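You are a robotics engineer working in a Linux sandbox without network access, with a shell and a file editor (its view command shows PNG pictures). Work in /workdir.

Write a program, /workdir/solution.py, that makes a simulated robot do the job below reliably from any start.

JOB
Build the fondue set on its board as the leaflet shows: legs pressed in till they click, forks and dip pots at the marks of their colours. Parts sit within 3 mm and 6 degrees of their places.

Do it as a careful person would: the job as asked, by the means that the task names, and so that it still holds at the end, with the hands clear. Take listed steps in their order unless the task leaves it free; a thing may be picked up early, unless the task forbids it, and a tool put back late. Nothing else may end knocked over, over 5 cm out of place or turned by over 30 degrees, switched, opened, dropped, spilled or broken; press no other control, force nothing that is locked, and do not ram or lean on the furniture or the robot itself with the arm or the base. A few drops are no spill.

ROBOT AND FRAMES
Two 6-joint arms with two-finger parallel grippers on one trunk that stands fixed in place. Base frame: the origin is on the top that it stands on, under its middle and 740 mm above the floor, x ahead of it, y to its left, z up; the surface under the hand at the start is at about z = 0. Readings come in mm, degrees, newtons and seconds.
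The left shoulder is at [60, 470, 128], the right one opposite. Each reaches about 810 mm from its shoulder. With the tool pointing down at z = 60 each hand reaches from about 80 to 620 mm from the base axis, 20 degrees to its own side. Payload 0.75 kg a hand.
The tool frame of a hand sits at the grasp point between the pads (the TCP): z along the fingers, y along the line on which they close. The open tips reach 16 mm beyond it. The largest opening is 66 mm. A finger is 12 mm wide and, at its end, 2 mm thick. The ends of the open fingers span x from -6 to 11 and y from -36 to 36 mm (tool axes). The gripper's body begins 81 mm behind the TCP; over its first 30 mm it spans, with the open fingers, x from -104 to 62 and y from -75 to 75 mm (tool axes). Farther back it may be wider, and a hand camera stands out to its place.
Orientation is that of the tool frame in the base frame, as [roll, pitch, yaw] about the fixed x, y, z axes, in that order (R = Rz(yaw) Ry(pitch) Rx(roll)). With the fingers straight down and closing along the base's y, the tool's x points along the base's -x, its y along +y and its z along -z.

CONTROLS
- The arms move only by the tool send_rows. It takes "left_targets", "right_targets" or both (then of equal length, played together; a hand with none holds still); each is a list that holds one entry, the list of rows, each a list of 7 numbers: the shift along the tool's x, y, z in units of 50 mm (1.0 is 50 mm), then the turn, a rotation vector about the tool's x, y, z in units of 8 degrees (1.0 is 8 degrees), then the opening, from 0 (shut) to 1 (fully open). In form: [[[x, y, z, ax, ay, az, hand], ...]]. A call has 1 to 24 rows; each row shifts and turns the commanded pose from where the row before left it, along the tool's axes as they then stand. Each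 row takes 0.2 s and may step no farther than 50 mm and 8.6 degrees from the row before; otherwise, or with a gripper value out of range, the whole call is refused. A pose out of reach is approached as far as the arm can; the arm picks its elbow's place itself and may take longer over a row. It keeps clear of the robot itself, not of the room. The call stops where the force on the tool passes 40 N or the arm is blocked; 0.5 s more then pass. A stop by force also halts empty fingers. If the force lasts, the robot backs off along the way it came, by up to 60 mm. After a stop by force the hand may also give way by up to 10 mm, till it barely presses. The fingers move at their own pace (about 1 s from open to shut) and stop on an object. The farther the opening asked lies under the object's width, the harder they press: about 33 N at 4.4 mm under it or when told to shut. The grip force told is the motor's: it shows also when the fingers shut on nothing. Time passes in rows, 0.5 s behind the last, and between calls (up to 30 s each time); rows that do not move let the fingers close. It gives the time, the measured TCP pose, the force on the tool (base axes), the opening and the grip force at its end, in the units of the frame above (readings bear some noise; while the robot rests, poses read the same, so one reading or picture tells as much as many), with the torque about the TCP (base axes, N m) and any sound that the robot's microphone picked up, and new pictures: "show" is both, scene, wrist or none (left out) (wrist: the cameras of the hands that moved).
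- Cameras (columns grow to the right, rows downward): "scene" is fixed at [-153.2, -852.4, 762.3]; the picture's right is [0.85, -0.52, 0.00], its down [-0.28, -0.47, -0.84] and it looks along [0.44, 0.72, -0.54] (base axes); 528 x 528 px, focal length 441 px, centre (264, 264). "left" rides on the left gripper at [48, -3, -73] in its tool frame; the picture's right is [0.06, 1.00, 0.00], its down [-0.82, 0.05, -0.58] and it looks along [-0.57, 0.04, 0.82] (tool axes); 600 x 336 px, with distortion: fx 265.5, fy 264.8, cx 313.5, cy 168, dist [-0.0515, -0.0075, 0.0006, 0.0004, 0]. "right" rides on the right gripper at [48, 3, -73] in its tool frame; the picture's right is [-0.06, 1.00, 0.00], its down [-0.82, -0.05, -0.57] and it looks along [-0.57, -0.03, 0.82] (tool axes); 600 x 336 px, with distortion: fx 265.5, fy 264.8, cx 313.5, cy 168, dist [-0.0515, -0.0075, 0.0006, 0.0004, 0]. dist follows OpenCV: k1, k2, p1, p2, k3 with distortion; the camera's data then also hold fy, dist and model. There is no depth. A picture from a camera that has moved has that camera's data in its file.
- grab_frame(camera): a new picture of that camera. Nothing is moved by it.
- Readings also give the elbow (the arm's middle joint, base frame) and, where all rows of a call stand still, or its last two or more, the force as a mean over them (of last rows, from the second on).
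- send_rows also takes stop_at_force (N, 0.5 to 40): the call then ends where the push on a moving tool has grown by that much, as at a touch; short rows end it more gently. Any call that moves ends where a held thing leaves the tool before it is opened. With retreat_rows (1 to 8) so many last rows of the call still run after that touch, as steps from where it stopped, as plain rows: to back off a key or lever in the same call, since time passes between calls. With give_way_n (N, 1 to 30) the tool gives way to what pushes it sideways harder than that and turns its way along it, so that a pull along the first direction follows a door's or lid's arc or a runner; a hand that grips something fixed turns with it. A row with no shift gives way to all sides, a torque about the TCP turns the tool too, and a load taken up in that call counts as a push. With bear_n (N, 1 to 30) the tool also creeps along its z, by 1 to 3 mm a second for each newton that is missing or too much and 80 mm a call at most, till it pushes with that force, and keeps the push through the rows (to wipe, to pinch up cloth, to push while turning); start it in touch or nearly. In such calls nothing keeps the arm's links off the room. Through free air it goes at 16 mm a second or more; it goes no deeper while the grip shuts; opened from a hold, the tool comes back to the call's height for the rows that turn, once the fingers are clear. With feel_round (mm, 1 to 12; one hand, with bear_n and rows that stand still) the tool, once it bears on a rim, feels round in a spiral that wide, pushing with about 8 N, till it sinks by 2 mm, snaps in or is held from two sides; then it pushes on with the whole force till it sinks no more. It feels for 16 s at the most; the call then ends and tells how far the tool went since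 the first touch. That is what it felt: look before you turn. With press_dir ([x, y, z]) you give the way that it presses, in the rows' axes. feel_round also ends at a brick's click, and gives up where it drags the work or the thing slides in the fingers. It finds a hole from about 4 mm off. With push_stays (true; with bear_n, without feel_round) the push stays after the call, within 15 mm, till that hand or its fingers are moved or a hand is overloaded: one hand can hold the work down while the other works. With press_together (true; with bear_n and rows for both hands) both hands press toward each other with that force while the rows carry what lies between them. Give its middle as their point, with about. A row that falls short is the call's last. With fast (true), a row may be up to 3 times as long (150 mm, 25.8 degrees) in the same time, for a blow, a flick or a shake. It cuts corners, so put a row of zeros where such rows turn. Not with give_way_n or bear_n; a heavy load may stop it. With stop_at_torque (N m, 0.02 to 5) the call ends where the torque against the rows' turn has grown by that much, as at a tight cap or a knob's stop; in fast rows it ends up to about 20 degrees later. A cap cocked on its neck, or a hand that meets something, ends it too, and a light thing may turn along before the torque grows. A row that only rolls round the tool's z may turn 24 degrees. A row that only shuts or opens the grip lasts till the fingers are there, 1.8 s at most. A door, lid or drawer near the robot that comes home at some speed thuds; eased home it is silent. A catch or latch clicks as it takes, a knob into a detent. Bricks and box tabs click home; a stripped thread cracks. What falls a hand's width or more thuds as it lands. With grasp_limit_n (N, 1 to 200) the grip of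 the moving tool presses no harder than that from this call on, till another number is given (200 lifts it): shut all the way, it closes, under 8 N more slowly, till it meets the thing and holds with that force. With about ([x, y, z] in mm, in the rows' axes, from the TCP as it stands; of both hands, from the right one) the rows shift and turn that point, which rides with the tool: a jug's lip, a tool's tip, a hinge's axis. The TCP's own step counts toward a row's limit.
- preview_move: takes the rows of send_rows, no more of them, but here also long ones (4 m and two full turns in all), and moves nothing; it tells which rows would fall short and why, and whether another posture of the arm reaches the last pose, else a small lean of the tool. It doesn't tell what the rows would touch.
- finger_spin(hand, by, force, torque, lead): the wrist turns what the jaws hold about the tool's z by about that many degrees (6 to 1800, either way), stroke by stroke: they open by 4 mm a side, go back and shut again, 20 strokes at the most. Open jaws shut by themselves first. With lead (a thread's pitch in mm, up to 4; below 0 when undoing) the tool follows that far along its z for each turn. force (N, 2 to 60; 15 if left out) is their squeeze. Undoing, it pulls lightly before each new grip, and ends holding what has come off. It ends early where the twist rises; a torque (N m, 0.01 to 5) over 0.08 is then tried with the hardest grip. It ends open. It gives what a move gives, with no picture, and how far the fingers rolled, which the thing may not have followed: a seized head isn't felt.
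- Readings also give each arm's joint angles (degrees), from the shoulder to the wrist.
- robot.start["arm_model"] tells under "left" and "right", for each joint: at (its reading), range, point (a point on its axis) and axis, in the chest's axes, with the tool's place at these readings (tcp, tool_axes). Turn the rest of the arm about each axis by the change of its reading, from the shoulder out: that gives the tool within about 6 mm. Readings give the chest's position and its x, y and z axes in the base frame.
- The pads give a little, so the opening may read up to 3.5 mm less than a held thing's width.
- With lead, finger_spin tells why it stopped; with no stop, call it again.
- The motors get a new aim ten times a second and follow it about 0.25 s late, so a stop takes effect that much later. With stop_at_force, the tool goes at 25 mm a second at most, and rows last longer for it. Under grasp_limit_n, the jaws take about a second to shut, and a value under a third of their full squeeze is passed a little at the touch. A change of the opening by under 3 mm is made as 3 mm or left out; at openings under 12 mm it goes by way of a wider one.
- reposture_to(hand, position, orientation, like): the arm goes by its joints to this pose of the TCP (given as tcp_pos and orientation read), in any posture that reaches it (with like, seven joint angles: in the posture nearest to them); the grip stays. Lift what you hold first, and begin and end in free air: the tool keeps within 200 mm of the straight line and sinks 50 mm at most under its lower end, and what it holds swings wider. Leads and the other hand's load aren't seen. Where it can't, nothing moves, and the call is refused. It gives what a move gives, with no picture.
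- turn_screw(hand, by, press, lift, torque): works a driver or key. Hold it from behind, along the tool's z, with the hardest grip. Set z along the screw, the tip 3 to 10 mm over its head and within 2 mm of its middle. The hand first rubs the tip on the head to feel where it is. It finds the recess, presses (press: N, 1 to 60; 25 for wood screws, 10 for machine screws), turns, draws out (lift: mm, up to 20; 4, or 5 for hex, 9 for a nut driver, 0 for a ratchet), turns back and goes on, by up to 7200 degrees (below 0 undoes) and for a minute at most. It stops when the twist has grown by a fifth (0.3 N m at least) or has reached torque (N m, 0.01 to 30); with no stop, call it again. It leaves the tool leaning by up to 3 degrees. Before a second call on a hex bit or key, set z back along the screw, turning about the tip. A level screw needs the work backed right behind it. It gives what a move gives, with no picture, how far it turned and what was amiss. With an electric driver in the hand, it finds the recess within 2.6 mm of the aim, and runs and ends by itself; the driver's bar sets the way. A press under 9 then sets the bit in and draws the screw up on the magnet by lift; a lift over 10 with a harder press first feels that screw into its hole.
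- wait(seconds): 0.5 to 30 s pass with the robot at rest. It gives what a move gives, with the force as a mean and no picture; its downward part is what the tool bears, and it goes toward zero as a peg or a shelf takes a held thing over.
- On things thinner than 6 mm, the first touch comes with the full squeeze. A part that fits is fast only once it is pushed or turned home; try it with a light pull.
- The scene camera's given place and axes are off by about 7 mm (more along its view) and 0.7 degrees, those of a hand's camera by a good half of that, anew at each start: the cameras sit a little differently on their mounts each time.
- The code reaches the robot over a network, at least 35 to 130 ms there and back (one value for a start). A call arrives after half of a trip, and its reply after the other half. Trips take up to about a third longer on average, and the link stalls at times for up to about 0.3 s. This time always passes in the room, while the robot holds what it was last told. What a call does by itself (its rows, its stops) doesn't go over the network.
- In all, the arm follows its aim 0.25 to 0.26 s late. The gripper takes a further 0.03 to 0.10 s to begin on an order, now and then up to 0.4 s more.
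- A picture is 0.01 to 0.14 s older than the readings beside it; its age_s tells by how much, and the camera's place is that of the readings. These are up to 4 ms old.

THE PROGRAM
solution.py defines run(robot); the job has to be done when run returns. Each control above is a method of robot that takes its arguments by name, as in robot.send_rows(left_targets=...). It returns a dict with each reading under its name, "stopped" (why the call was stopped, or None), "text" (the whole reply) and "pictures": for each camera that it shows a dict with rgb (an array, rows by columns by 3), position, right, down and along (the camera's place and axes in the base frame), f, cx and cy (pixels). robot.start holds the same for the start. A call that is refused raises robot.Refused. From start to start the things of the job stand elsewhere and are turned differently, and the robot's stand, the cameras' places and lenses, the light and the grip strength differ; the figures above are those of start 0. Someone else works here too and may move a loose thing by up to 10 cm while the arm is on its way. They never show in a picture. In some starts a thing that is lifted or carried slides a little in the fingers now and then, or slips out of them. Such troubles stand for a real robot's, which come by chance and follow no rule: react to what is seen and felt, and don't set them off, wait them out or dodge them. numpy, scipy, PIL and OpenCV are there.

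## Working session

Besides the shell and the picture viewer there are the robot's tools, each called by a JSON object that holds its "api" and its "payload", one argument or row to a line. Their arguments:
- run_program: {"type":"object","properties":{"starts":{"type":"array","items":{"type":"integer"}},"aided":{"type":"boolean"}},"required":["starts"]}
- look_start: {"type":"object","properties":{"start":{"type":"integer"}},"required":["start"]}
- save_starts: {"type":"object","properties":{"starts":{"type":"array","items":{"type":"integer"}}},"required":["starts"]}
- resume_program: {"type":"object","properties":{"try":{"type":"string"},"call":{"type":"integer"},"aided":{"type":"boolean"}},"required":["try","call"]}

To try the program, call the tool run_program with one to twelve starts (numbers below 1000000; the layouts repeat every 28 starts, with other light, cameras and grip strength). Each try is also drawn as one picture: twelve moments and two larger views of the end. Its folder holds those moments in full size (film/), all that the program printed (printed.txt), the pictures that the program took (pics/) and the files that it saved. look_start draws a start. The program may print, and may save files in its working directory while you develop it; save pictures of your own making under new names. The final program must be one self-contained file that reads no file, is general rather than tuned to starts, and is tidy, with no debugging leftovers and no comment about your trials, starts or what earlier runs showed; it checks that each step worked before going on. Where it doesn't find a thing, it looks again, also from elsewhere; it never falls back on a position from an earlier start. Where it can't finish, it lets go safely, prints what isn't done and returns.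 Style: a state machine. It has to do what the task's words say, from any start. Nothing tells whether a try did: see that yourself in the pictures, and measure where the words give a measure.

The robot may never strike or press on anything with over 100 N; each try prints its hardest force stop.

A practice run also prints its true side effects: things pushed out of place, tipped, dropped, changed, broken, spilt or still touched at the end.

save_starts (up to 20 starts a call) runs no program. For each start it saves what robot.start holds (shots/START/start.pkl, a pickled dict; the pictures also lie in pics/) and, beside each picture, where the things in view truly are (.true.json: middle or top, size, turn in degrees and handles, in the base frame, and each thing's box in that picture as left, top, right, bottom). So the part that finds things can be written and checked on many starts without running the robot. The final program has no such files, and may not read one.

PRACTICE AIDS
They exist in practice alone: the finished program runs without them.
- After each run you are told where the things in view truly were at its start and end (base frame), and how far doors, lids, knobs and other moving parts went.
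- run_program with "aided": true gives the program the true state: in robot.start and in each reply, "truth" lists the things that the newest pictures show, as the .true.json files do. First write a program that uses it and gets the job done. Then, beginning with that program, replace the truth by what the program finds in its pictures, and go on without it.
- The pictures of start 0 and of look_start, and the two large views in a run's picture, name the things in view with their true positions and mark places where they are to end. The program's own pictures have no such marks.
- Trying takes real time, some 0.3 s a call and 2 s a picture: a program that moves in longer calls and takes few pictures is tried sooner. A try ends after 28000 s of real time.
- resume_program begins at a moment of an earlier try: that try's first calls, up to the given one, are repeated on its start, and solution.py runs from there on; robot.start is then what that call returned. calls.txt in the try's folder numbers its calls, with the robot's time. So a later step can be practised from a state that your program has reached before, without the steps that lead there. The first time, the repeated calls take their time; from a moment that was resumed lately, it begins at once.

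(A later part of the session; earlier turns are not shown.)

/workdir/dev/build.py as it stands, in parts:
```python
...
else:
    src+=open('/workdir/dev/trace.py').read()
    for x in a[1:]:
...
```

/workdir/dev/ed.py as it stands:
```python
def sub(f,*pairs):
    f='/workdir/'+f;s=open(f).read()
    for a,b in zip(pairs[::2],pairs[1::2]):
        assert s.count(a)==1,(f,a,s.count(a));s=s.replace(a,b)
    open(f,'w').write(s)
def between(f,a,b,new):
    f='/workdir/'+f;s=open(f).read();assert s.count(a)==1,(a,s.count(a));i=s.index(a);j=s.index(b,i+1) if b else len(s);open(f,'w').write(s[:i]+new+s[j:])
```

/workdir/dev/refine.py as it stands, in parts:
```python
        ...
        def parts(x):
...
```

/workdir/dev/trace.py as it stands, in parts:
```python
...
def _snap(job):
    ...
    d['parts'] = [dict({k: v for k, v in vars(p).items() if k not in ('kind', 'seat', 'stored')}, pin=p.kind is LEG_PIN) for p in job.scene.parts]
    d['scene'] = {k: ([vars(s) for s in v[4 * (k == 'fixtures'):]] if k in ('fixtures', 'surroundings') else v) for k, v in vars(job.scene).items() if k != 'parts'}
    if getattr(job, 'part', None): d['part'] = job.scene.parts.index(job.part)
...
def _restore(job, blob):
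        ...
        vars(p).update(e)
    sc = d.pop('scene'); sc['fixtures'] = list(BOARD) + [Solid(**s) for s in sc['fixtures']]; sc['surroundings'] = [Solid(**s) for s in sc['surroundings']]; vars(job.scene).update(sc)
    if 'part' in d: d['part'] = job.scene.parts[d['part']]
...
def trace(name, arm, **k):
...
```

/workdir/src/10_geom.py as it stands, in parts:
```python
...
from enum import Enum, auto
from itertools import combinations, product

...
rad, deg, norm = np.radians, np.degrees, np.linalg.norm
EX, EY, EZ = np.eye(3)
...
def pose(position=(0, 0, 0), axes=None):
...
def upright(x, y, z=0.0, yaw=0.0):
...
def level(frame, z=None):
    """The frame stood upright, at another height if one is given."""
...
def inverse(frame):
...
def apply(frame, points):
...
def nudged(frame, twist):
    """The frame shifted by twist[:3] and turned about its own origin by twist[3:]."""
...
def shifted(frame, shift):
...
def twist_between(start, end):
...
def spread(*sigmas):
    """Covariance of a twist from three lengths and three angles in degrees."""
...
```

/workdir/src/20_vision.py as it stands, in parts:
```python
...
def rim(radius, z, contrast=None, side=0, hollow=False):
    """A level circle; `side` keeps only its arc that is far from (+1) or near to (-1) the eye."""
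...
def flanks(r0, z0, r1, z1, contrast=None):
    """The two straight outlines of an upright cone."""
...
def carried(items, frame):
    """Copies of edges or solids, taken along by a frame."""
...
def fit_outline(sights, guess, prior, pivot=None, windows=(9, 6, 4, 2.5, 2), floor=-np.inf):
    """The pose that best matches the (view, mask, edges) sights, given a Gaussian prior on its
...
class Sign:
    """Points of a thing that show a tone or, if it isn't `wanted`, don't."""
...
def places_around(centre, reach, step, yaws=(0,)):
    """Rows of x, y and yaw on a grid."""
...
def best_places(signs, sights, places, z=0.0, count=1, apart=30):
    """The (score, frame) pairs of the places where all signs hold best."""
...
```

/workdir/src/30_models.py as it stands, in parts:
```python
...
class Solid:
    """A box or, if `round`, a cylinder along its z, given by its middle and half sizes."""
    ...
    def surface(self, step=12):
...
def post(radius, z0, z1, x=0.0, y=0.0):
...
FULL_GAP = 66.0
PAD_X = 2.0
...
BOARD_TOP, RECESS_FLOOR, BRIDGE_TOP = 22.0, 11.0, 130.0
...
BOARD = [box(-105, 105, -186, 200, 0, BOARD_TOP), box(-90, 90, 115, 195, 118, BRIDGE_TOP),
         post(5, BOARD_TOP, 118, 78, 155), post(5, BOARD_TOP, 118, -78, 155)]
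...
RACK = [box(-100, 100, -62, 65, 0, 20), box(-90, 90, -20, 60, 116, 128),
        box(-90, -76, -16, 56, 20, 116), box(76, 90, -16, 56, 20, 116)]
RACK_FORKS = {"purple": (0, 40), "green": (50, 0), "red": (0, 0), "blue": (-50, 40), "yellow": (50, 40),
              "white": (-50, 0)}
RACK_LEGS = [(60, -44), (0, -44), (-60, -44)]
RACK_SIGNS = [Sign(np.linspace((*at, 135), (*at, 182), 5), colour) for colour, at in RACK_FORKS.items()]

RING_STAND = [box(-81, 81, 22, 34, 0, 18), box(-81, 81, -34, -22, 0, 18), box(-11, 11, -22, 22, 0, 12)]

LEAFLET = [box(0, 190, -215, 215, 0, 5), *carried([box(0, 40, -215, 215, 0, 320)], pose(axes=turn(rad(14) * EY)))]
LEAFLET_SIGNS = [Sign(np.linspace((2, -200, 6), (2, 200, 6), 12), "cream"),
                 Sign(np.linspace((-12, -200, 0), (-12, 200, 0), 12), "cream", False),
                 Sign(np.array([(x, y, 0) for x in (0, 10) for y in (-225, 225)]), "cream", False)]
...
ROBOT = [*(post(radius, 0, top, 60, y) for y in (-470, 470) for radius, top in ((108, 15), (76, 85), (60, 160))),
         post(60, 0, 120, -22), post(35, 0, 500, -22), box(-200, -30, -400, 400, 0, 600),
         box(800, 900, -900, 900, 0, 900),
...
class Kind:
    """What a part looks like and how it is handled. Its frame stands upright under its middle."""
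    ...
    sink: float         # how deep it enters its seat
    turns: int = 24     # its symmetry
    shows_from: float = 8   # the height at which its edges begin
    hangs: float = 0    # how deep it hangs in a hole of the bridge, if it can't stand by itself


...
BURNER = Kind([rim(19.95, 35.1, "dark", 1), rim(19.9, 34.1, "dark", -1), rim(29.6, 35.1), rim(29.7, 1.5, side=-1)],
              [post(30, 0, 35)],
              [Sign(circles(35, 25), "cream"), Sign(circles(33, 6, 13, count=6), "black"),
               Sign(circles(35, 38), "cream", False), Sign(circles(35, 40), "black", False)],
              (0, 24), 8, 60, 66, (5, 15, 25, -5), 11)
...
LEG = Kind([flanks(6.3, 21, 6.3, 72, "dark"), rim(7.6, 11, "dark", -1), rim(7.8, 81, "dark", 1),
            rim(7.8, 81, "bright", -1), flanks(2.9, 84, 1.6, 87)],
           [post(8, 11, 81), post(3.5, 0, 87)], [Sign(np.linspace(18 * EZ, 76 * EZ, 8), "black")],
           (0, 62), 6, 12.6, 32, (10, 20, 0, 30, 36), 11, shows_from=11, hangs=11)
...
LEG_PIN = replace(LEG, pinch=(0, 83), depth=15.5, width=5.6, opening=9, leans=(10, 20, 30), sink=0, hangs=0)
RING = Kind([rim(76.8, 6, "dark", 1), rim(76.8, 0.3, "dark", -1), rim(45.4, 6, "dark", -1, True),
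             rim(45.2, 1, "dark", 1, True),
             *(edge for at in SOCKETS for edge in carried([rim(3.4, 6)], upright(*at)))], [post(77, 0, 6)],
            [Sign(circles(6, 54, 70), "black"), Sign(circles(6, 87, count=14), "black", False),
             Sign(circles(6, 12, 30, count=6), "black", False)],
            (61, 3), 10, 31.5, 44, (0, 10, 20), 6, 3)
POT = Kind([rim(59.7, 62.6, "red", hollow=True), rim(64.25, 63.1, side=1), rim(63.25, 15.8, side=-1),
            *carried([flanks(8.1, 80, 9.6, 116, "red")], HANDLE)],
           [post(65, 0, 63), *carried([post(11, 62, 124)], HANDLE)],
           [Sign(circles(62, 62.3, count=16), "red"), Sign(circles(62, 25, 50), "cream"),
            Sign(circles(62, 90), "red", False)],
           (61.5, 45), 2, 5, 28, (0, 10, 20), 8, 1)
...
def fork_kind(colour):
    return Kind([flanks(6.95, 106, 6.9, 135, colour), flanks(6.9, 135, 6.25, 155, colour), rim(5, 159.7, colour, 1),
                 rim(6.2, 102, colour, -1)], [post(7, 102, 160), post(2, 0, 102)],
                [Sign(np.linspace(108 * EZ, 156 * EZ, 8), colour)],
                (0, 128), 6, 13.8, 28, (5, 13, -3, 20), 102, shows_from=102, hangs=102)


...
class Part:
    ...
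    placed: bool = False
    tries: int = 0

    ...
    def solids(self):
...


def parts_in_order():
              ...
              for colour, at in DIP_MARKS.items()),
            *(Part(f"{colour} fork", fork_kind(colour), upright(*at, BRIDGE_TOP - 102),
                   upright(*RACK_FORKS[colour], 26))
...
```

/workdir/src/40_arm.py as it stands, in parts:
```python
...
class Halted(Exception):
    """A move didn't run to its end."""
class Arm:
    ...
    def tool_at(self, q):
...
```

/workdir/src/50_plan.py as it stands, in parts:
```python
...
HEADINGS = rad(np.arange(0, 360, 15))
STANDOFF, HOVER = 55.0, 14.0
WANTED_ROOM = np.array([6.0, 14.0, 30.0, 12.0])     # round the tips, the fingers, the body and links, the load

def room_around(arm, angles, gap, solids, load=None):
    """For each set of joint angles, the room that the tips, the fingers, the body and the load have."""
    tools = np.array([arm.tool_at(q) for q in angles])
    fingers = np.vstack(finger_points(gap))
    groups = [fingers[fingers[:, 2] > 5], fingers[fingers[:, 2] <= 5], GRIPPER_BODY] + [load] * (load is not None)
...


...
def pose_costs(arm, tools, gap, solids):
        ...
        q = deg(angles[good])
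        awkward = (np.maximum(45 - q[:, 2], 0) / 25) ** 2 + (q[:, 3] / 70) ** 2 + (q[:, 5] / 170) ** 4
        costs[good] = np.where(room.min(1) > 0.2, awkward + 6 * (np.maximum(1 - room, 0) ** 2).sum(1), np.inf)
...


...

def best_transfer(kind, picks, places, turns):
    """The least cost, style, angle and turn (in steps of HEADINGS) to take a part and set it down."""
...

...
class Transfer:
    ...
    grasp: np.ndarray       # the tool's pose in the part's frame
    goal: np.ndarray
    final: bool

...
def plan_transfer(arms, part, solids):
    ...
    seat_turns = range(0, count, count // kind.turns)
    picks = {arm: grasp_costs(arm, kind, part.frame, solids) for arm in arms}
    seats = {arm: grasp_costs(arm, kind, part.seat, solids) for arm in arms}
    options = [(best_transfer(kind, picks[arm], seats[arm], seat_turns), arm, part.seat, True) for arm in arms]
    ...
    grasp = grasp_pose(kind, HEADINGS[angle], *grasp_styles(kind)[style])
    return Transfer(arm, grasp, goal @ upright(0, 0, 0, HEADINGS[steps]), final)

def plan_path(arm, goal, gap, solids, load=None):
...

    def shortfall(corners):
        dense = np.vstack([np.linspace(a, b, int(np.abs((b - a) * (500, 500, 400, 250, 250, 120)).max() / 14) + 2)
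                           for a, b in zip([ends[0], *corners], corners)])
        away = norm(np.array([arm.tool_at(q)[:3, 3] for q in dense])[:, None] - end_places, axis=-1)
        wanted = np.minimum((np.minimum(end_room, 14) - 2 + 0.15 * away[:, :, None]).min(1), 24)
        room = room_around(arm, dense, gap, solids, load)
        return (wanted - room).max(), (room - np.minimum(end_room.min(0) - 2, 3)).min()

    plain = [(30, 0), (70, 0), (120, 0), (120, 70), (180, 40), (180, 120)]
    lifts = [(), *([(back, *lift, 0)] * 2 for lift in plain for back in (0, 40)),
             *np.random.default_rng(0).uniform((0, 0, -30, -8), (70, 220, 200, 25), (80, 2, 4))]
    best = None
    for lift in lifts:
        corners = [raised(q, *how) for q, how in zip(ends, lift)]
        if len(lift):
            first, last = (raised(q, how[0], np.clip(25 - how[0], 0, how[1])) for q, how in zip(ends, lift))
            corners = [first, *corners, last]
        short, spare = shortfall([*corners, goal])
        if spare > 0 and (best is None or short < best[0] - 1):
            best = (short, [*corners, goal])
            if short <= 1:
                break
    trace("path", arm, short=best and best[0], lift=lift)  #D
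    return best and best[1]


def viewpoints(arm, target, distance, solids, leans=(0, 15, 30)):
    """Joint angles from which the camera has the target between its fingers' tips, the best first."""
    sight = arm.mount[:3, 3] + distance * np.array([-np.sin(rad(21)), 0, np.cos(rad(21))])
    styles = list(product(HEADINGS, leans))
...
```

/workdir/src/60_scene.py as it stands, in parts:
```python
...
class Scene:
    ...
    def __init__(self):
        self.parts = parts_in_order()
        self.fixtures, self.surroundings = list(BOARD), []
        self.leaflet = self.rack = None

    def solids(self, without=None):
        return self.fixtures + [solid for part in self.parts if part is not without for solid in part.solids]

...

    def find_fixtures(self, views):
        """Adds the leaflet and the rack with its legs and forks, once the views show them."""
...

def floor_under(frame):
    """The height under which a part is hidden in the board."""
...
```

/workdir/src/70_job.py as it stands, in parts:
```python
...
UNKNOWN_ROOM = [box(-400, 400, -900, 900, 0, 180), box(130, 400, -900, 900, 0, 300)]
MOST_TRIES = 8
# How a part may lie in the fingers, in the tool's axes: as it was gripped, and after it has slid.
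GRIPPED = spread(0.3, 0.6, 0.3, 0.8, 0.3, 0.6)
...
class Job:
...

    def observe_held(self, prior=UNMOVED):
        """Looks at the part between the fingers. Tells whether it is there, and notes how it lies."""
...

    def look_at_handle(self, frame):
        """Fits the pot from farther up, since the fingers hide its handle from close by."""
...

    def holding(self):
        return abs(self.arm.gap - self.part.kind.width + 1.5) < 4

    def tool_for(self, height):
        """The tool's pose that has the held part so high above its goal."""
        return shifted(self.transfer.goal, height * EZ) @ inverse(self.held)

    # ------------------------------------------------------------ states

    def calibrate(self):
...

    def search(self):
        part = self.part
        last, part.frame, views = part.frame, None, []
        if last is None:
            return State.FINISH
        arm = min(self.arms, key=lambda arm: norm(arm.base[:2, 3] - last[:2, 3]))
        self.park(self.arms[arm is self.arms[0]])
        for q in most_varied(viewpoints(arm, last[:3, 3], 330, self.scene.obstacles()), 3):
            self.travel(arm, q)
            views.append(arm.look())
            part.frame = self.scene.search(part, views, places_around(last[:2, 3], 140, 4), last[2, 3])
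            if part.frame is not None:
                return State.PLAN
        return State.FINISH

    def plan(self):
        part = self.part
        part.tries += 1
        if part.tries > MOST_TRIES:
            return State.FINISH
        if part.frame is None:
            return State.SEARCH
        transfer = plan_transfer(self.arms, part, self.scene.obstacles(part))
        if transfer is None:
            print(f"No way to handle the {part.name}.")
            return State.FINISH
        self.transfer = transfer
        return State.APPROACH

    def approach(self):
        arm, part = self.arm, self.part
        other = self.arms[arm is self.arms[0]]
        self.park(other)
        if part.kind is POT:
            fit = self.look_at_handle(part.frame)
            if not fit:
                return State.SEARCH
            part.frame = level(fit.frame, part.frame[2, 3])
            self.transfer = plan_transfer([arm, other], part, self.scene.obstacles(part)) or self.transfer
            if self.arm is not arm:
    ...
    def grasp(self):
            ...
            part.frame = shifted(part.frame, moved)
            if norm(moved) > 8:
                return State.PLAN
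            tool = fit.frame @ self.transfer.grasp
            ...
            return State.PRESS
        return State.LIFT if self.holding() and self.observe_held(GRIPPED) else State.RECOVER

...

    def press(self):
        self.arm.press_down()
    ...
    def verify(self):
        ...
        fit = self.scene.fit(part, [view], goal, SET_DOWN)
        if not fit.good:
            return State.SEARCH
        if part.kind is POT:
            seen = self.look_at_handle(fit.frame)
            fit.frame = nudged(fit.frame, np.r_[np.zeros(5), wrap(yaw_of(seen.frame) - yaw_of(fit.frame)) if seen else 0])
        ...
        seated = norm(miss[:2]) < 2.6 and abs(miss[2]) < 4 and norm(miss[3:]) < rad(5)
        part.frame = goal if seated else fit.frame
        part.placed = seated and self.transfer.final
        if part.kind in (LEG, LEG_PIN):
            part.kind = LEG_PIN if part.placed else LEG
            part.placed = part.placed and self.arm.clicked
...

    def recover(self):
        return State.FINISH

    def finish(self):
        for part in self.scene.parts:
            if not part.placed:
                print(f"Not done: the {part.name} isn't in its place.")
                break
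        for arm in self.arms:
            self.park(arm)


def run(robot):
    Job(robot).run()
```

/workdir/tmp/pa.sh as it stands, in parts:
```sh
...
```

```bash
cd /workdir && export OMP_NUM_THREADS=1 OPENBLAS_NUM_THREADS=1; cat > tmp/e.py <<'E'
import sys;sys.path.insert(0,'dev')
from ed import *
sub('src/10_geom.py',"from itertools import combinations, product","from functools import lru_cache\nfrom itertools import product")
between('src/50_plan.py',"    def shortfall(corners):","def viewpoints",'''    def shortfall(corners):
        dense = np.vstack([np.linspace(a, b, int(np.abs((b - a) * (500, 500, 400, 250, 250, 120)).max() / 14) + 2)
                           for a, b in zip(corners, corners[1:])])
        away = norm(np.array([arm.tool_at(q)[:3, 3] for q in dense])[:, None] - end_places, axis=-1)
        wanted = np.minimum((np.minimum(end_room, 14) - 2 + 0.15 * away[:, :, None]).min(1), 24)
        room = room_around(arm, dense, gap, solids, load)
        return (wanted - room).max() if (room > np.minimum(end_room.min(0) - 2, 3)).all() else np.inf

    @lru_cache(None)
    def way_out(end, which):
        back, rise = LIFTS[which, :2]
        corners = [ends[end], raised(ends[end], back, np.clip(25 - back, 0, rise)), raised(ends[end], *LIFTS[which])]
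        return shortfall(corners), corners

    least, best, effort = shortfall(ends), [goal], 0
    for first, last in LIFT_PAIRS:
        if least <= 1 or effort > 150:
            break
        (short_out, out), (short_in, into) = way_out(0, first), way_out(1, last)
        if max(short_out, short_in) < least - 1:
            effort += 1
            short = max(short_out, short_in, shortfall([out[-1], into[-1]]))
            if short < least - 1:
                least, best = short, out[1:] + into[::-1]
    trace("path", arm, short=least, effort=effort, rise=max(arm.tool_at(q)[2, 3] for q in best))  #D
    return best if np.isfinite(least) else None


''')
sub('src/50_plan.py',"\n\n\ndef room_around",'''

# Ways out of a path's end: so far back along the fingers, up, towards the shoulder, and leaning by so many degrees.
RANDOM = np.random.default_rng(0)
PLAIN_LIFTS = [(back, rise, pull, 0) for rise, pull in ((30, 0), (70, 0), (120, 0), (120, 70), (180, 40), (180, 120))
               for back in (0, 40)]
LIFTS = np.vstack([PLAIN_LIFTS, RANDOM.uniform((0, 0, -80, -8), (70, 260, 200, 30), (70, 4))])
LIFT_PAIRS = [*((k, k) for k in range(len(PLAIN_LIFTS))), *product(range(len(PLAIN_LIFTS)), repeat=2),
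              *RANDOM.integers(len(LIFTS), size=(3000, 2))]


def room_around''',
"def best_transfer(kind, picks, places, turns):","def best_transfer(kind, picks, places, turns):",
"    picks = {arm: grasp_costs(arm, kind, part.frame, solids) for arm in arms}\n",
"    variety = RANDOM.uniform(0, part.failures, style_costs(kind).shape)\n    picks = {arm: grasp_costs(arm, kind, part.frame, solids) + variety for arm in arms}\n",
"    goal: np.ndarray\n    final: bool","    origin: np.ndarray\n    goal: np.ndarray\n    final: bool",
"Transfer(arm, grasp, goal @","Transfer(arm, grasp, part.frame, goal @")
sub('src/30_models.py',"    tries: int = 0","    failures: int = 0",
"upright(*at, BRIDGE_TOP - 102)","upright(*at, BRIDGE_TOP - 101)","102, shows_from=102, hangs=102)","102, shows_from=102, hangs=101)",
'''    return Kind([flanks(6.95, 106, 6.9, 135, colour), flanks(6.9, 135, 6.25, 155, colour), rim(5, 159.7, colour, 1),
                 rim(6.2, 102, colour, -1)], [post(7, 102, 160), post(2, 0, 102)],''',
'''    contrast = None if colour == "white" else colour
    return Kind([flanks(6.95, 106, 6.9, 135), flanks(6.9, 135, 6.3, 153, contrast), rim(5, 159.8, contrast, 1),
                 rim(6.2, 102, side=-1)], [post(7, 102, 160), post(2, 0, 102)],''')
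sub('src/60_scene.py','''        self.fixtures, self.surroundings = list(BOARD), []
        self.leaflet = self.rack = None
''','''        self.fixtures, self.surroundings = {"board": BOARD}, []
''','''        return self.fixtures + [solid for part in self.parts if part is not without for solid in part.solids]''',
'''        groups = [*self.fixtures.values(), *(part.solids for part in self.parts if part is not without)]
        return [solid for group in groups for solid in group]''')
between('src/60_scene.py',"    def find_fixtures","def floor_under",'''    def find_leaflet(self, views):
        places = places_around((250, 50), (130, 250), 10, rad(np.arange(-36, 37, 3)))
        score, frame = best_places(LEAFLET_SIGNS, self.sights(views), places)[0]
        trace("leaflet", None, score=score, frame=frame)  #D
        if score > 0.7:
            self.fixtures["leaflet"] = carried(LEAFLET, frame)

    def find_rack(self, views):
        """Finds the rack by the forks that are still in it, and with it all that it holds."""
        sights = self.sights(views)
        stock = [part for part in self.parts if part.stored is not None and not part.handled]
        forks = [part for part in stock if part.kind is not LEG]
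        signs = [replace(sign, points=apply(part.stored, sign.points)) for part in forks for sign in part.kind.signs]
        edges = [edge for part in forks for edge in carried(part.kind.edges, part.stored)]
        places = places_around((0, 560), (300, 360), 8, rad(np.arange(-84, 85, 6)))
        score, frame = best_places(signs, sights, places)[0]
        near = [(view, mask, edges) for view, mask in sights if shows(view, mask, frame[:3, 3] + 150 * EZ)]
        if score > 0.55 and near:
            fit = fit_outline(near, frame, spread(6, 6, 1, 0.3, 0.3, 4))
            trace("rack", None, score=score, fit=fit)  #D
            if fit.share > 0.35:
                self.fixtures["rack"] = carried(RACK, level(fit.frame, 0))
                for part in stock:
                    part.frame = level(fit.frame, 0) @ part.stored

    def find(self, part, views, places=TABLE_PLACES):
        """Looks for a part as it was laid out."""
        if part.stored is not None:
            return self.find_rack(views)
        part.frame = self.search(part, views, places, RING_STAND_TOP * (part.kind is RING))
        if part.kind is RING and part.frame is not None:
            self.fixtures["stand"] = carried(RING_STAND, level(part.frame, 0))

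    def find_all(self, views):
        """Looks for whatever is still missing. Tells whether all has been found."""
        if "leaflet" not in self.fixtures:
            self.find_leaflet(views)
        if "rack" not in self.fixtures:
            self.find_rack(views)
        for part in sorted(self.parts, key=lambda part: part.kind is BURNER):
            if part.frame is None and part.stored is None:
                self.find(part, views)
        return "leaflet" in self.fixtures and all(part.frame is not None for part in self.parts)


''')
sub('src/30_models.py','''RACK_SIGNS = [Sign(np.linspace((*at, 135), (*at, 182), 5), colour) for colour, at in RACK_FORKS.items()]
''','',"RING_STAND = [","RING_STAND_TOP = 18.0\nRING_STAND = [")
sub('dev/trace.py',"""{k: ([vars(s) for s in v[4 * (k == 'fixtures'):]] if k in ('fixtures', 'surroundings') else v) for k, v in vars(job.scene).items() if k != 'parts'}""",
"""{k: [vars(s) for s in v] for k, v in dict(job.scene.fixtures, surroundings=job.scene.surroundings).items() if k != 'board'}""",
"""sc = d.pop('scene'); sc['fixtures'] = list(BOARD) + [Solid(**s) for s in sc['fixtures']]; sc['surroundings'] = [Solid(**s) for s in sc['surroundings']]; vars(job.scene).update(sc)""",
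"""sc = {k: [Solid(**s) for s in v] for k, v in d.pop('scene').items()}; job.scene.surroundings = sc.pop('surroundings'); job.scene.fixtures.update(sc)""")
E
python3 tmp/e.py && bash tmp/pa.sh 'X|NOP|\(s[4-9]|\(s\d\d|\d:[5-9]$|:\d\d'; cut -d' ' -f1-6 tmp/pa0.txt | head -3
```

```text
0 | lid R25:1(s6)
4 | le1 L36:5 | le3 L20:7 | puk XXX
6 | le1 L36:6 | le3 L36:9 | puk L5:7@[-50,175,29](s0)(s6)R20:1
7 | le3 L20:8
10 | puk L5:0(s1)(s8)
16 | puk L5:0(s1)(s14)
18 | bur L-5:5
21 | puk L13:7@[-50,175,29](s5)R5:0
23 | lid R25:1(s6)
24 | bur L15:5
25 | le3 L30:3(NOPATH)(s5)
26 | le3 L20:8(s17)(s10)
0 [328.  67.] 6 s
2 [332. 149.] 9 s bur
4 [ 324. -136.] 10 s
```

```bash
cd /workdir && export OMP_NUM_THREADS=1 OPENBLAS_NUM_THREADS=1; sed -i 's/(5, 13, -3, 20), 102/(5, 13, -3, 21, 30, 40), 102/' src/30_models.py; cat > tmp/p25.py <<'E'
import sys;sys.path.insert(0,'tmp');sys.path.insert(0,'dev')
from plan_all import *
for s in (25,26):
    arms,P,fix=world(s);a=arms[0]
    for p in P[:4]: p.frame=p.seat
    p=P[4];so=fix+[x for q in P if q is not p for x in q.solids];t=plan_transfer(arms,p,so)
    T=backed_off(p.frame@t.grasp);so=so+p.solids
    print(s,'base',a.base[:3,3],'leg',p.frame[:3,3],'tool z',T[:3,2],'x',T[:3,0])
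    for back,rise in ((0,0),(20,0),(40,0),(70,0),(0,25),(0,60),(0,100),(40,60),(40,120),(70,120)):
        q=a.joints_for(shifted(backed_off(T,back),rise*EZ));print('  ',back,rise,deg(q).round(),room_around(a,q[None],32,so).round())
E
python3 tmp/p25.py
```

```text
25 base [-250.76  333.84  128.  ] leg [-169.39  518.06    9.  ] tool z [ 0.34  0.37 -0.87] x [-0.59 -0.63 -0.5 ]
   0 0 [ 94. -53. 154. -25.  60.  56.] [[24. 30. 26.]]
   20 0 [ 99. -56. 152. -25.  67.  59.] [[30. 30. 26.]]
   40 0 [105. -58. 149. -26.  74.  62.] [[30. 30. 30.]]
   70 0 [115. -59. 144. -28.  84.  68.] [[30. 30. 30.]]
   0 25 [ 94. -54. 150. -24.  65.  54.] [[30. 30. 30.]]
   0 60 [ 94. -54. 143. -23.  71.  51.] [[30. 30. 30.]]
   0 100 [ 94. -54. 135. -22.  78.  48.] [[30. 30. 30.]]
   40 60 [105. -57. 137. -25.  83.  57.] [[30. 30. 30.]]
   40 120 [105. -53. 124. -25.  92.  53.] [[30. 30. 30.]]
   70 120 [115. -53. 119. -28. 100.  60.] [[30. 30. 30.]]
26 base [-259.19  314.59  127.9 ] leg [-174.1   471.83    9.  ] tool z [ 0.25  0.24 -0.94] x [-0.68 -0.65 -0.34]
   0 0 [ 77. -51. 150. -12.  65.  36.] [[22. 22. 24.]]
   20 0 [ 79. -54. 147. -12.  70.  38.] [[28. 30. 30.]]
   40 0 [ 82. -55. 144. -13.  75.  39.] [[30. 30. 30.]]
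   70 0 [ 86. -56. 139. -13.  83.  42.] [[30. 30. 30.]]
   0 25 [ 77. -52. 145. -11.  70.  35.] [[24. 30. 30.]]
   0 60 [ 77. -52. 139. -11.  77.  34.] [[30. 30. 30.]]
   0 100 [ 77. -51. 131. -11.  83.  33.] [[30. 30. 30.]]
   40 60 [ 82. -54. 132. -12.  86.  37.] [[30. 30. 30.]]
   40 120 [ 82. -50. 119. -12.  95.  35.] [[30. 30. 30.]]
   70 120 [ 86. -49. 113. -14. 101.  38.] [[30. 30. 30.]]
```

```bash
cd /workdir && export OMP_NUM_THREADS=1 OPENBLAS_NUM_THREADS=1; sed -i 's/box(-200, -30, -400, 400, 0, 600)/box(-260, -30, -70, 70, 0, 700)/' src/30_models.py; bash tmp/pa.sh 'X|NOP|\(s[4-9]|\(s\d\d|\d:[5-9]$|:\d\d|k .*@'; grep -h "^\(4\|6\|21\|7\) " tmp/pa?.txt | cut -c1-420
```

```text
0 | lid R25:1(s6)
4 | le1 L36:5 | le3 L20:7 | puk L21:2(s1)(NOPATH)
6 | le1 L36:6 | le3 L36:9
7 | le3 L20:8
10 | puk L5:0(s1)(s8)
16 | puk L5:0(s1)(s14)
18 | bur L-5:5
23 | lid R25:1(s6)
24 | bur L15:5
4 [ 324. -136.] 11 s bur L5:8@[-200,80,0]R5:2 | snr L5:8@[-50,155,130]R5:2 | le1 L36:5 | le2 L36:3 | le3 L20:7 | trg R20:1(s1) | pot R0:0 | lid R5:0 | blt R5:1 | yet R15:2 | grt R5:1 | puk L21:2(s1)(NOPATH) | whk L21:2 | blk L13:0 | grk L13:1 | yek L13:0(s0) | rek L5:0
6 [ 311. -158.] 8 s bur L5:8@[-50,155,130](s0)R5:2 | snr L5:8@[-50,155,130]R5:2 | le1 L36:6 | le2 L36:9@[0,135,119]R10:0 | le3 L36:9 | trg R20:2 | pot R0:0 | lid R5:0 | blt R5:1 | yet R15:2 | grt R5:1 | puk L30:2(s0) | whk L21:2 | blk L13:1 | grk L21:2(s0) | yek L13:0(s0) | rek L5:0
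7 [ 297. -141.] 8 s bur L5:8@[-50,155,130]R5:2 | snr L5:8@[-50,155,130]R5:2 | le1 L30:4 | le2 L36:3 | le3 L20:8 | trg R20:1 | pot R0:0 | lid R5:0 | blt R5:1 | yet R-5:3 | grt R5:1 | puk L21:1(s0) | whk L13:1 | blk L13:0 | grk L13:1(s0) | yek L5:0 | rek L5:0
21 [ 286. -210.] 10 s bur L15:9@[-50,155,130]R5:2 | snr L5:8@[-160,280,0]R5:2 | le1 L36:9@[50,175,119]R10:0 | le2 L36:9@[50,175,119]R10:0 | le3 L30:9@[50,175,119]R10:0 | trg R10:0 | pot R0:0 | lid R5:0 | blt R5:1 | yet R5:2 | grt R5:1 | puk L40:3 | whk L30:2 | blk L30:2 | grk L30:3 | yek L21:1 | rek L13:1
```

```bash
cd /workdir && export OMP_NUM_THREADS=1 OPENBLAS_NUM_THREADS=1; cat > tmp/p25.py <<'E'
import sys;sys.path.insert(0,'tmp');sys.path.insert(0,'dev')
from plan_all import *
for s in (4,16):
    arms,P,fix=world(s);a=arms[0]
    for p in P[:11]: p.frame=p.seat
    p=P[11];so=fix+[x for q in P if q is not p for x in q.solids];t=plan_transfer(arms,p,so)
    load=apply(inverse(t.grasp),np.vstack([x.surface() for x in p.kind.solids]))
    for T in (shifted(p.frame@t.grasp,116*EZ),shifted(t.goal@t.grasp,116*EZ)):
      print(s,'tool',T[:3,3],T[:3,2])
      for back,rise in ((0,0),(0,25),(0,60),(0,100),(40,60)):
        q=a.joints_for(shifted(backed_off(T,back),rise*EZ));print('  ',back,rise,deg(q).round(),room_around(a,q[None],14,so,load).round())
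E
python3 tmp/p25.py
```

```text
4 tool [-36.85 494.98 276.32] [-0.   -0.36 -0.93]
   0 0 [-10. -24. 107. -21.  93.  78.] [[30. 30. 30. 14.]]
   0 25 [-10. -23. 102. -21.  97.  77.] [[30. 30. 30. 30.]]
   0 60 [-10. -21.  93. -21. 104.  74.] [[30. 30. 30. 30.]]
   0 100 [-10. -19.  83. -22. 111.  71.] [[30. 30. 30. 30.]]
   40 60 [ -6. -19.  84. -23. 112.  75.] [[30. 30. 30. 30.]]
4 tool [ 49.86 135.25 279.32] [ 0.18 -0.31 -0.93]
   0 0 [-56.  36.  29.  -2.  94.   4.] [[30. 30. 30. 15.]]
   0 25 [-56.  42.  11.  -2. 105.   4.] [[30. 30. 30. 30.]]
   0 60 [-56.  40.  11.  -2. 108.   3.] [[30. 30. 30. 30.]]
   0 100 [-56.  37.  11.  -2. 111.   3.] [[30. 30. 30. 30.]]
   40 60 [-56.  37.  11.  -2. 111.   3.] [[30. 30. 30. 30.]]
16 tool [109.64 542.21 276.15] [ 0.02  0.08 -1.  ]
   0 0 [ -0.   3.  78.   5.  98. -74.] [[30. 30. 30. 14.]]
   0 25 [ -0.   4.  72.   5. 103. -73.] [[30. 30. 30. 30.]]
   0 60 [ -0.   6.  61.   5. 111. -72.] [[30. 30. 30. 30.]]
   0 100 [ -0.  12.  45.   6. 122. -71.] [[30. 30. 30. 30.]]
   40 60 [ -1.  11.  46.   6. 122. -72.] [[30. 30. 30. 30.]]
16 tool [ 51.04 133.96 279.15] [ 0.06 -0.06 -1.  ]
   0 0 [-52.  35.  28.   1. 112.  -6.] [[30. 30. 30. 15.]]
   0 25 [-52.  41.  11.   1. 123.  -6.] [[30. 30. 30. 30.]]
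   0 60 [-52.  39.  11.   1. 125.  -6.] [[30. 30. 30. 30.]]
   0 100 [-52.  36.  11.   1. 128.  -6.] [[30. 30. 30. 30.]]
   40 60 [-52.  36.  11.   1. 128.  -6.] [[30. 30. 30. 30.]]
```

```bash
cd /workdir && export OMP_NUM_THREADS=1 OPENBLAS_NUM_THREADS=1; cat > tmp/e.py <<'E'
import sys;sys.path.insert(0,'dev')
from ed import *
sub('src/50_plan.py',"STANDOFF, HOVER = 55.0, 14.0","STANDOFF, HOVER = 55.0, 22.0",
"(np.maximum(45 - q[:, 2], 0) / 25) ** 2","(np.maximum(50 - q[:, 2], 0) / 13) ** 2")
between('src/70_job.py',"MOST_TRIES = 8","# How a part",'''MOST_FAILURES, MOST_MOVES = 7, 12
''')
between('src/70_job.py',"    def observe_held","    def look_at_handle",'''    def observe_held(self, just_gripped=False):
        """Looks at the part between the fingers, and notes how it lies there."""
        arm, part = self.arm, self.part
        if not self.holding():
            raise Halted(f"the {part.name} isn't in the fingers")
        view = arm.look()
        part.frame = arm.tool @ self.held
        arm.correct(view, self.scene.solids())
        axes, pinch = np.kron(np.eye(2), arm.tool[:3, :3]), apply(arm.tool, (PAD_X, 0, part.kind.depth))
        expected, hinge = arm.tool @ self.held, arm.tool[:3, 0 if part.kind.pinch[0] else 1]
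        sights = [(view, self.scene.mask(view, expected, part.kind, part), part.kind.edges)]

        def fitted(prior, down=0, swing=0):
            guess = nudged(pose(pinch), np.r_[-down * EZ, rad(swing) * hinge]) @ pose(-pinch) @ expected
            return fit_outline(sights, guess, axes @ prior @ axes.T, pinch, (4, 2.5, 2), floor_under(guess))

        def merit(fit):
            change = twist_between(pose(pinch), fit.frame @ inverse(expected) @ pose(pinch))
            return fit.score - 0.4 * (norm(change[:3]) + deg(norm(change[3:])))
        fit = fitted(GRIPPED if just_gripped else UNMOVED)
        slid = fit if just_gripped else max((fitted(SLID, *slide) for slide in SLIDES), key=merit)
        trace("held", arm, change=twist_between(self.held, inverse(arm.tool) @ fit.frame) * np.r_[1, 1, 1, 57.3, 57.3, 57.3], slid=twist_between(self.held, inverse(arm.tool) @ slid.frame) * np.r_[1, 1, 1, 57.3, 57.3, 57.3], scores=np.array([fit.score, slid.score, fit.share, slid.share]), took=merit(slid) > 1.1 * fit.score + 2.5, at=fit.frame[:3, 3], view=view)  #D
        if merit(slid) > 1.1 * fit.score + 2.5:
            fit = slid
        trace("fit", None, part=part.name, views=[view], masks=[sights[0][1]], guess=expected, fit=fit)  #D
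        if fit.matched > 7 and fit.share > 0.35:
            self.held = inverse(arm.tool) @ fit.frame
        part.frame = arm.tool @ self.held

''')
between('src/70_job.py',"    def holding","    def tool_for",'''    def holding(self):
        width = self.part.kind.width
        return self.held is not None and max(width - 5, width / 2) < self.arm.gap < width + 4

    def failed(self, reason):
        self.part.failures += 1
        trace("failed", None, part=self.part.name, reason=reason)  #D

''')
between('src/70_job.py',"    def search(self):","    def approach",'''    def search(self):
        """Looks for the part round where it was last, from several sides."""
        part, scene = self.part, self.scene
        last, part.frame, views = part.frame, None, []
        if last is None:
            return State.FINISH
        arm = min(self.arms, key=lambda arm: norm(arm.base[:2, 3] - last[:2, 3]))
        self.park(self.arms[arm is self.arms[0]])
        arm.grip(FULL_GAP)
        places = places_around(last[:2, 3], 160, 4)
        for q in most_varied(viewpoints(arm, (*last[:2, 3], 40), 330, scene.obstacles()), 4):
            self.travel(arm, q)
            views.append(arm.look())
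            arm.correct(views[-1], scene.solids())
            if not part.handled:
                scene.find(part, views, places)
            for z in (0, BOARD_TOP, last[2, 3]) if part.handled else ():
                part.frame = scene.search(part, views, places, z) if part.frame is None else part.frame
            if part.frame is not None:
                return State.PLAN
        return State.FINISH

    def plan(self):
        part = self.part
        part.moves += 1
        if part.failures > MOST_FAILURES or part.moves > MOST_MOVES:
            return State.FINISH
        if part.frame is None:
            return State.SEARCH
        transfer = plan_transfer(self.arms, part, self.scene.obstacles(part))
        if transfer is None:
            print(f"No way to handle the {part.name}.")
            return State.FINISH
        self.transfer = transfer
        return State.APPROACH

''')
between('src/70_job.py',"        return State.LIFT if self.holding() and","    def press",'''        self.observe_held(just_gripped=True)
        return State.LIFT

    def lift(self):
        """Raises the part clear of the place that it is at."""
        part, transfer = self.part, self.transfer
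        place = min(transfer.origin, transfer.goal, key=lambda frame: norm((frame - part.frame)[:2, 3]))
        height = max(place[2, 3] + part.kind.sink + HOVER, part.frame[2, 3])
        self.arm.straight(level(part.frame, height) @ inverse(self.held))
        self.observe_held()
        return State.CARRY

    def carry(self):
        self.travel(self.arm, self.arm.joints_for(self.tool_for(self.part.kind.sink + HOVER)))
        self.observe_held()
        return State.INSERT

    def insert(self):
        arm, kind = self.arm, self.part.kind
        arm.heard = []
        for attempt in range(7):
            arm.run_up(self.tool_for(kind.sink + 8), (HOVER - 8) * EZ)
            self.observe_held()
            miss = twist_between(self.transfer.goal, self.part.frame)
            trace("aligned", arm, miss=miss * np.r_[1, 1, 1, 57.3, 57.3, 57.3])  #D
            if norm(miss[:2]) < kind.play * (1 + 0.2 * attempt):
                break
        for height, step in [(kind.sink - 12, 4), (0, 8)] if kind.sink > 12 else [(0, 4)]:
            arm.straight(self.tool_for(height), step, free=False)
            self.observe_held()
            miss = twist_between(self.transfer.goal, self.part.frame)
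            trace("lowered", arm, miss=miss * np.r_[1, 1, 1, 57.3, 57.3, 57.3])  #D
            if miss[2] > height + 3.3:
                self.failed("it doesn't go down")
                return State.LIFT if self.part.failures % 3 else State.RELEASE
        return State.RELEASE

''')
between('src/70_job.py',"    def recover(self):","def run(robot)",'''    def recover(self):
        """After a stop: goes on if the part is still held, and else backs off and looks for it."""
        if self.transfer is None:
            return State.FINISH
        arm, part, transfer = self.arm, self.part, self.transfer
        self.failed("stopped")
        if part.failures > MOST_FAILURES + 2:
            return State.FINISH
        if self.holding() and part.kind is not LEG_PIN:
            if part.failures % 3 == 0:
                self.transfer = replace(transfer, goal=transfer.origin, final=False)
            self.observe_held()
            return State.LIFT
        if self.held is not None:
            part.frame, self.held = arm.tool @ self.held, None
        arm.grip(part.kind.opening)
        if arm.tool[2, 3] < 230:
            arm.straight(backed_off(arm.tool))
        return State.SEARCH

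    def finish(self):
        for part in self.scene.parts:
            if not part.placed:
                print(f"Not done: the {part.name} isn't in its place.")
                break
        if self.part is not None and not self.part.placed and self.held is None and self.part.frame is not None and self.part.failures < 99:  #D
            i = self.scene.parts.index(self.part); self.part.failures = 99  #D
            for p in self.scene.parts[i:max(i + 1, 8)]: p.placed = True  #D
            return State.CHOOSE  #D
        if self.held is not None:
            self.arm.grip(self.part.kind.opening)
            self.held = None
            self.arm.straight(backed_off(self.arm.tool))
        for arm in self.arms:
            self.park(arm)


''')
sub('src/70_job.py','''            if not fit:
                return State.SEARCH
            moved =''','''            if not fit:
                self.failed("not where it was")
                return State.SEARCH
            moved =''',
'''            if norm(moved) > 8:
                return State.PLAN''','''            if norm(moved) > 8:
                return State.PLAN if part.handled else State.SEARCH''',
'''        if not fit.good:
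            return State.SEARCH
        if part.kind is POT:''','''        if not fit.good:
            self.failed("not seen at its place")
            return State.SEARCH
        if part.kind is POT:''',
'''        part.frame = goal if seated else fit.frame
''','''        part.frame = goal if seated else fit.frame
        if self.transfer.final and not seated:
            self.failed("not seated")
''')
sub('src/30_models.py',"    failures: int = 0","    moves: int = 0\n    failures: int = 0",
"    turns: int = 24     # its symmetry\n","    turns: int = 24     # its symmetry\n    play: float = 0.5   # how well it is lined up before it is lowered\n",
"102, shows_from=102, hangs=101)","102, play=0.8, shows_from=102, hangs=101)")
E
python3 tmp/e.py; bash tmp/pa.sh 'X|NOP|\(s[4-9]|\(s\d\d|\d:[5-9]$|:\d\d|k .*@'; python3 dev/build.py dev
```

```text
4 | le1 L36:5
7 | le1 L36:5 | le2 L36:5 | le3 L36:9
18 | bur L-5:5 | snr L15:6
24 | bur L15:5
1720 lines
```

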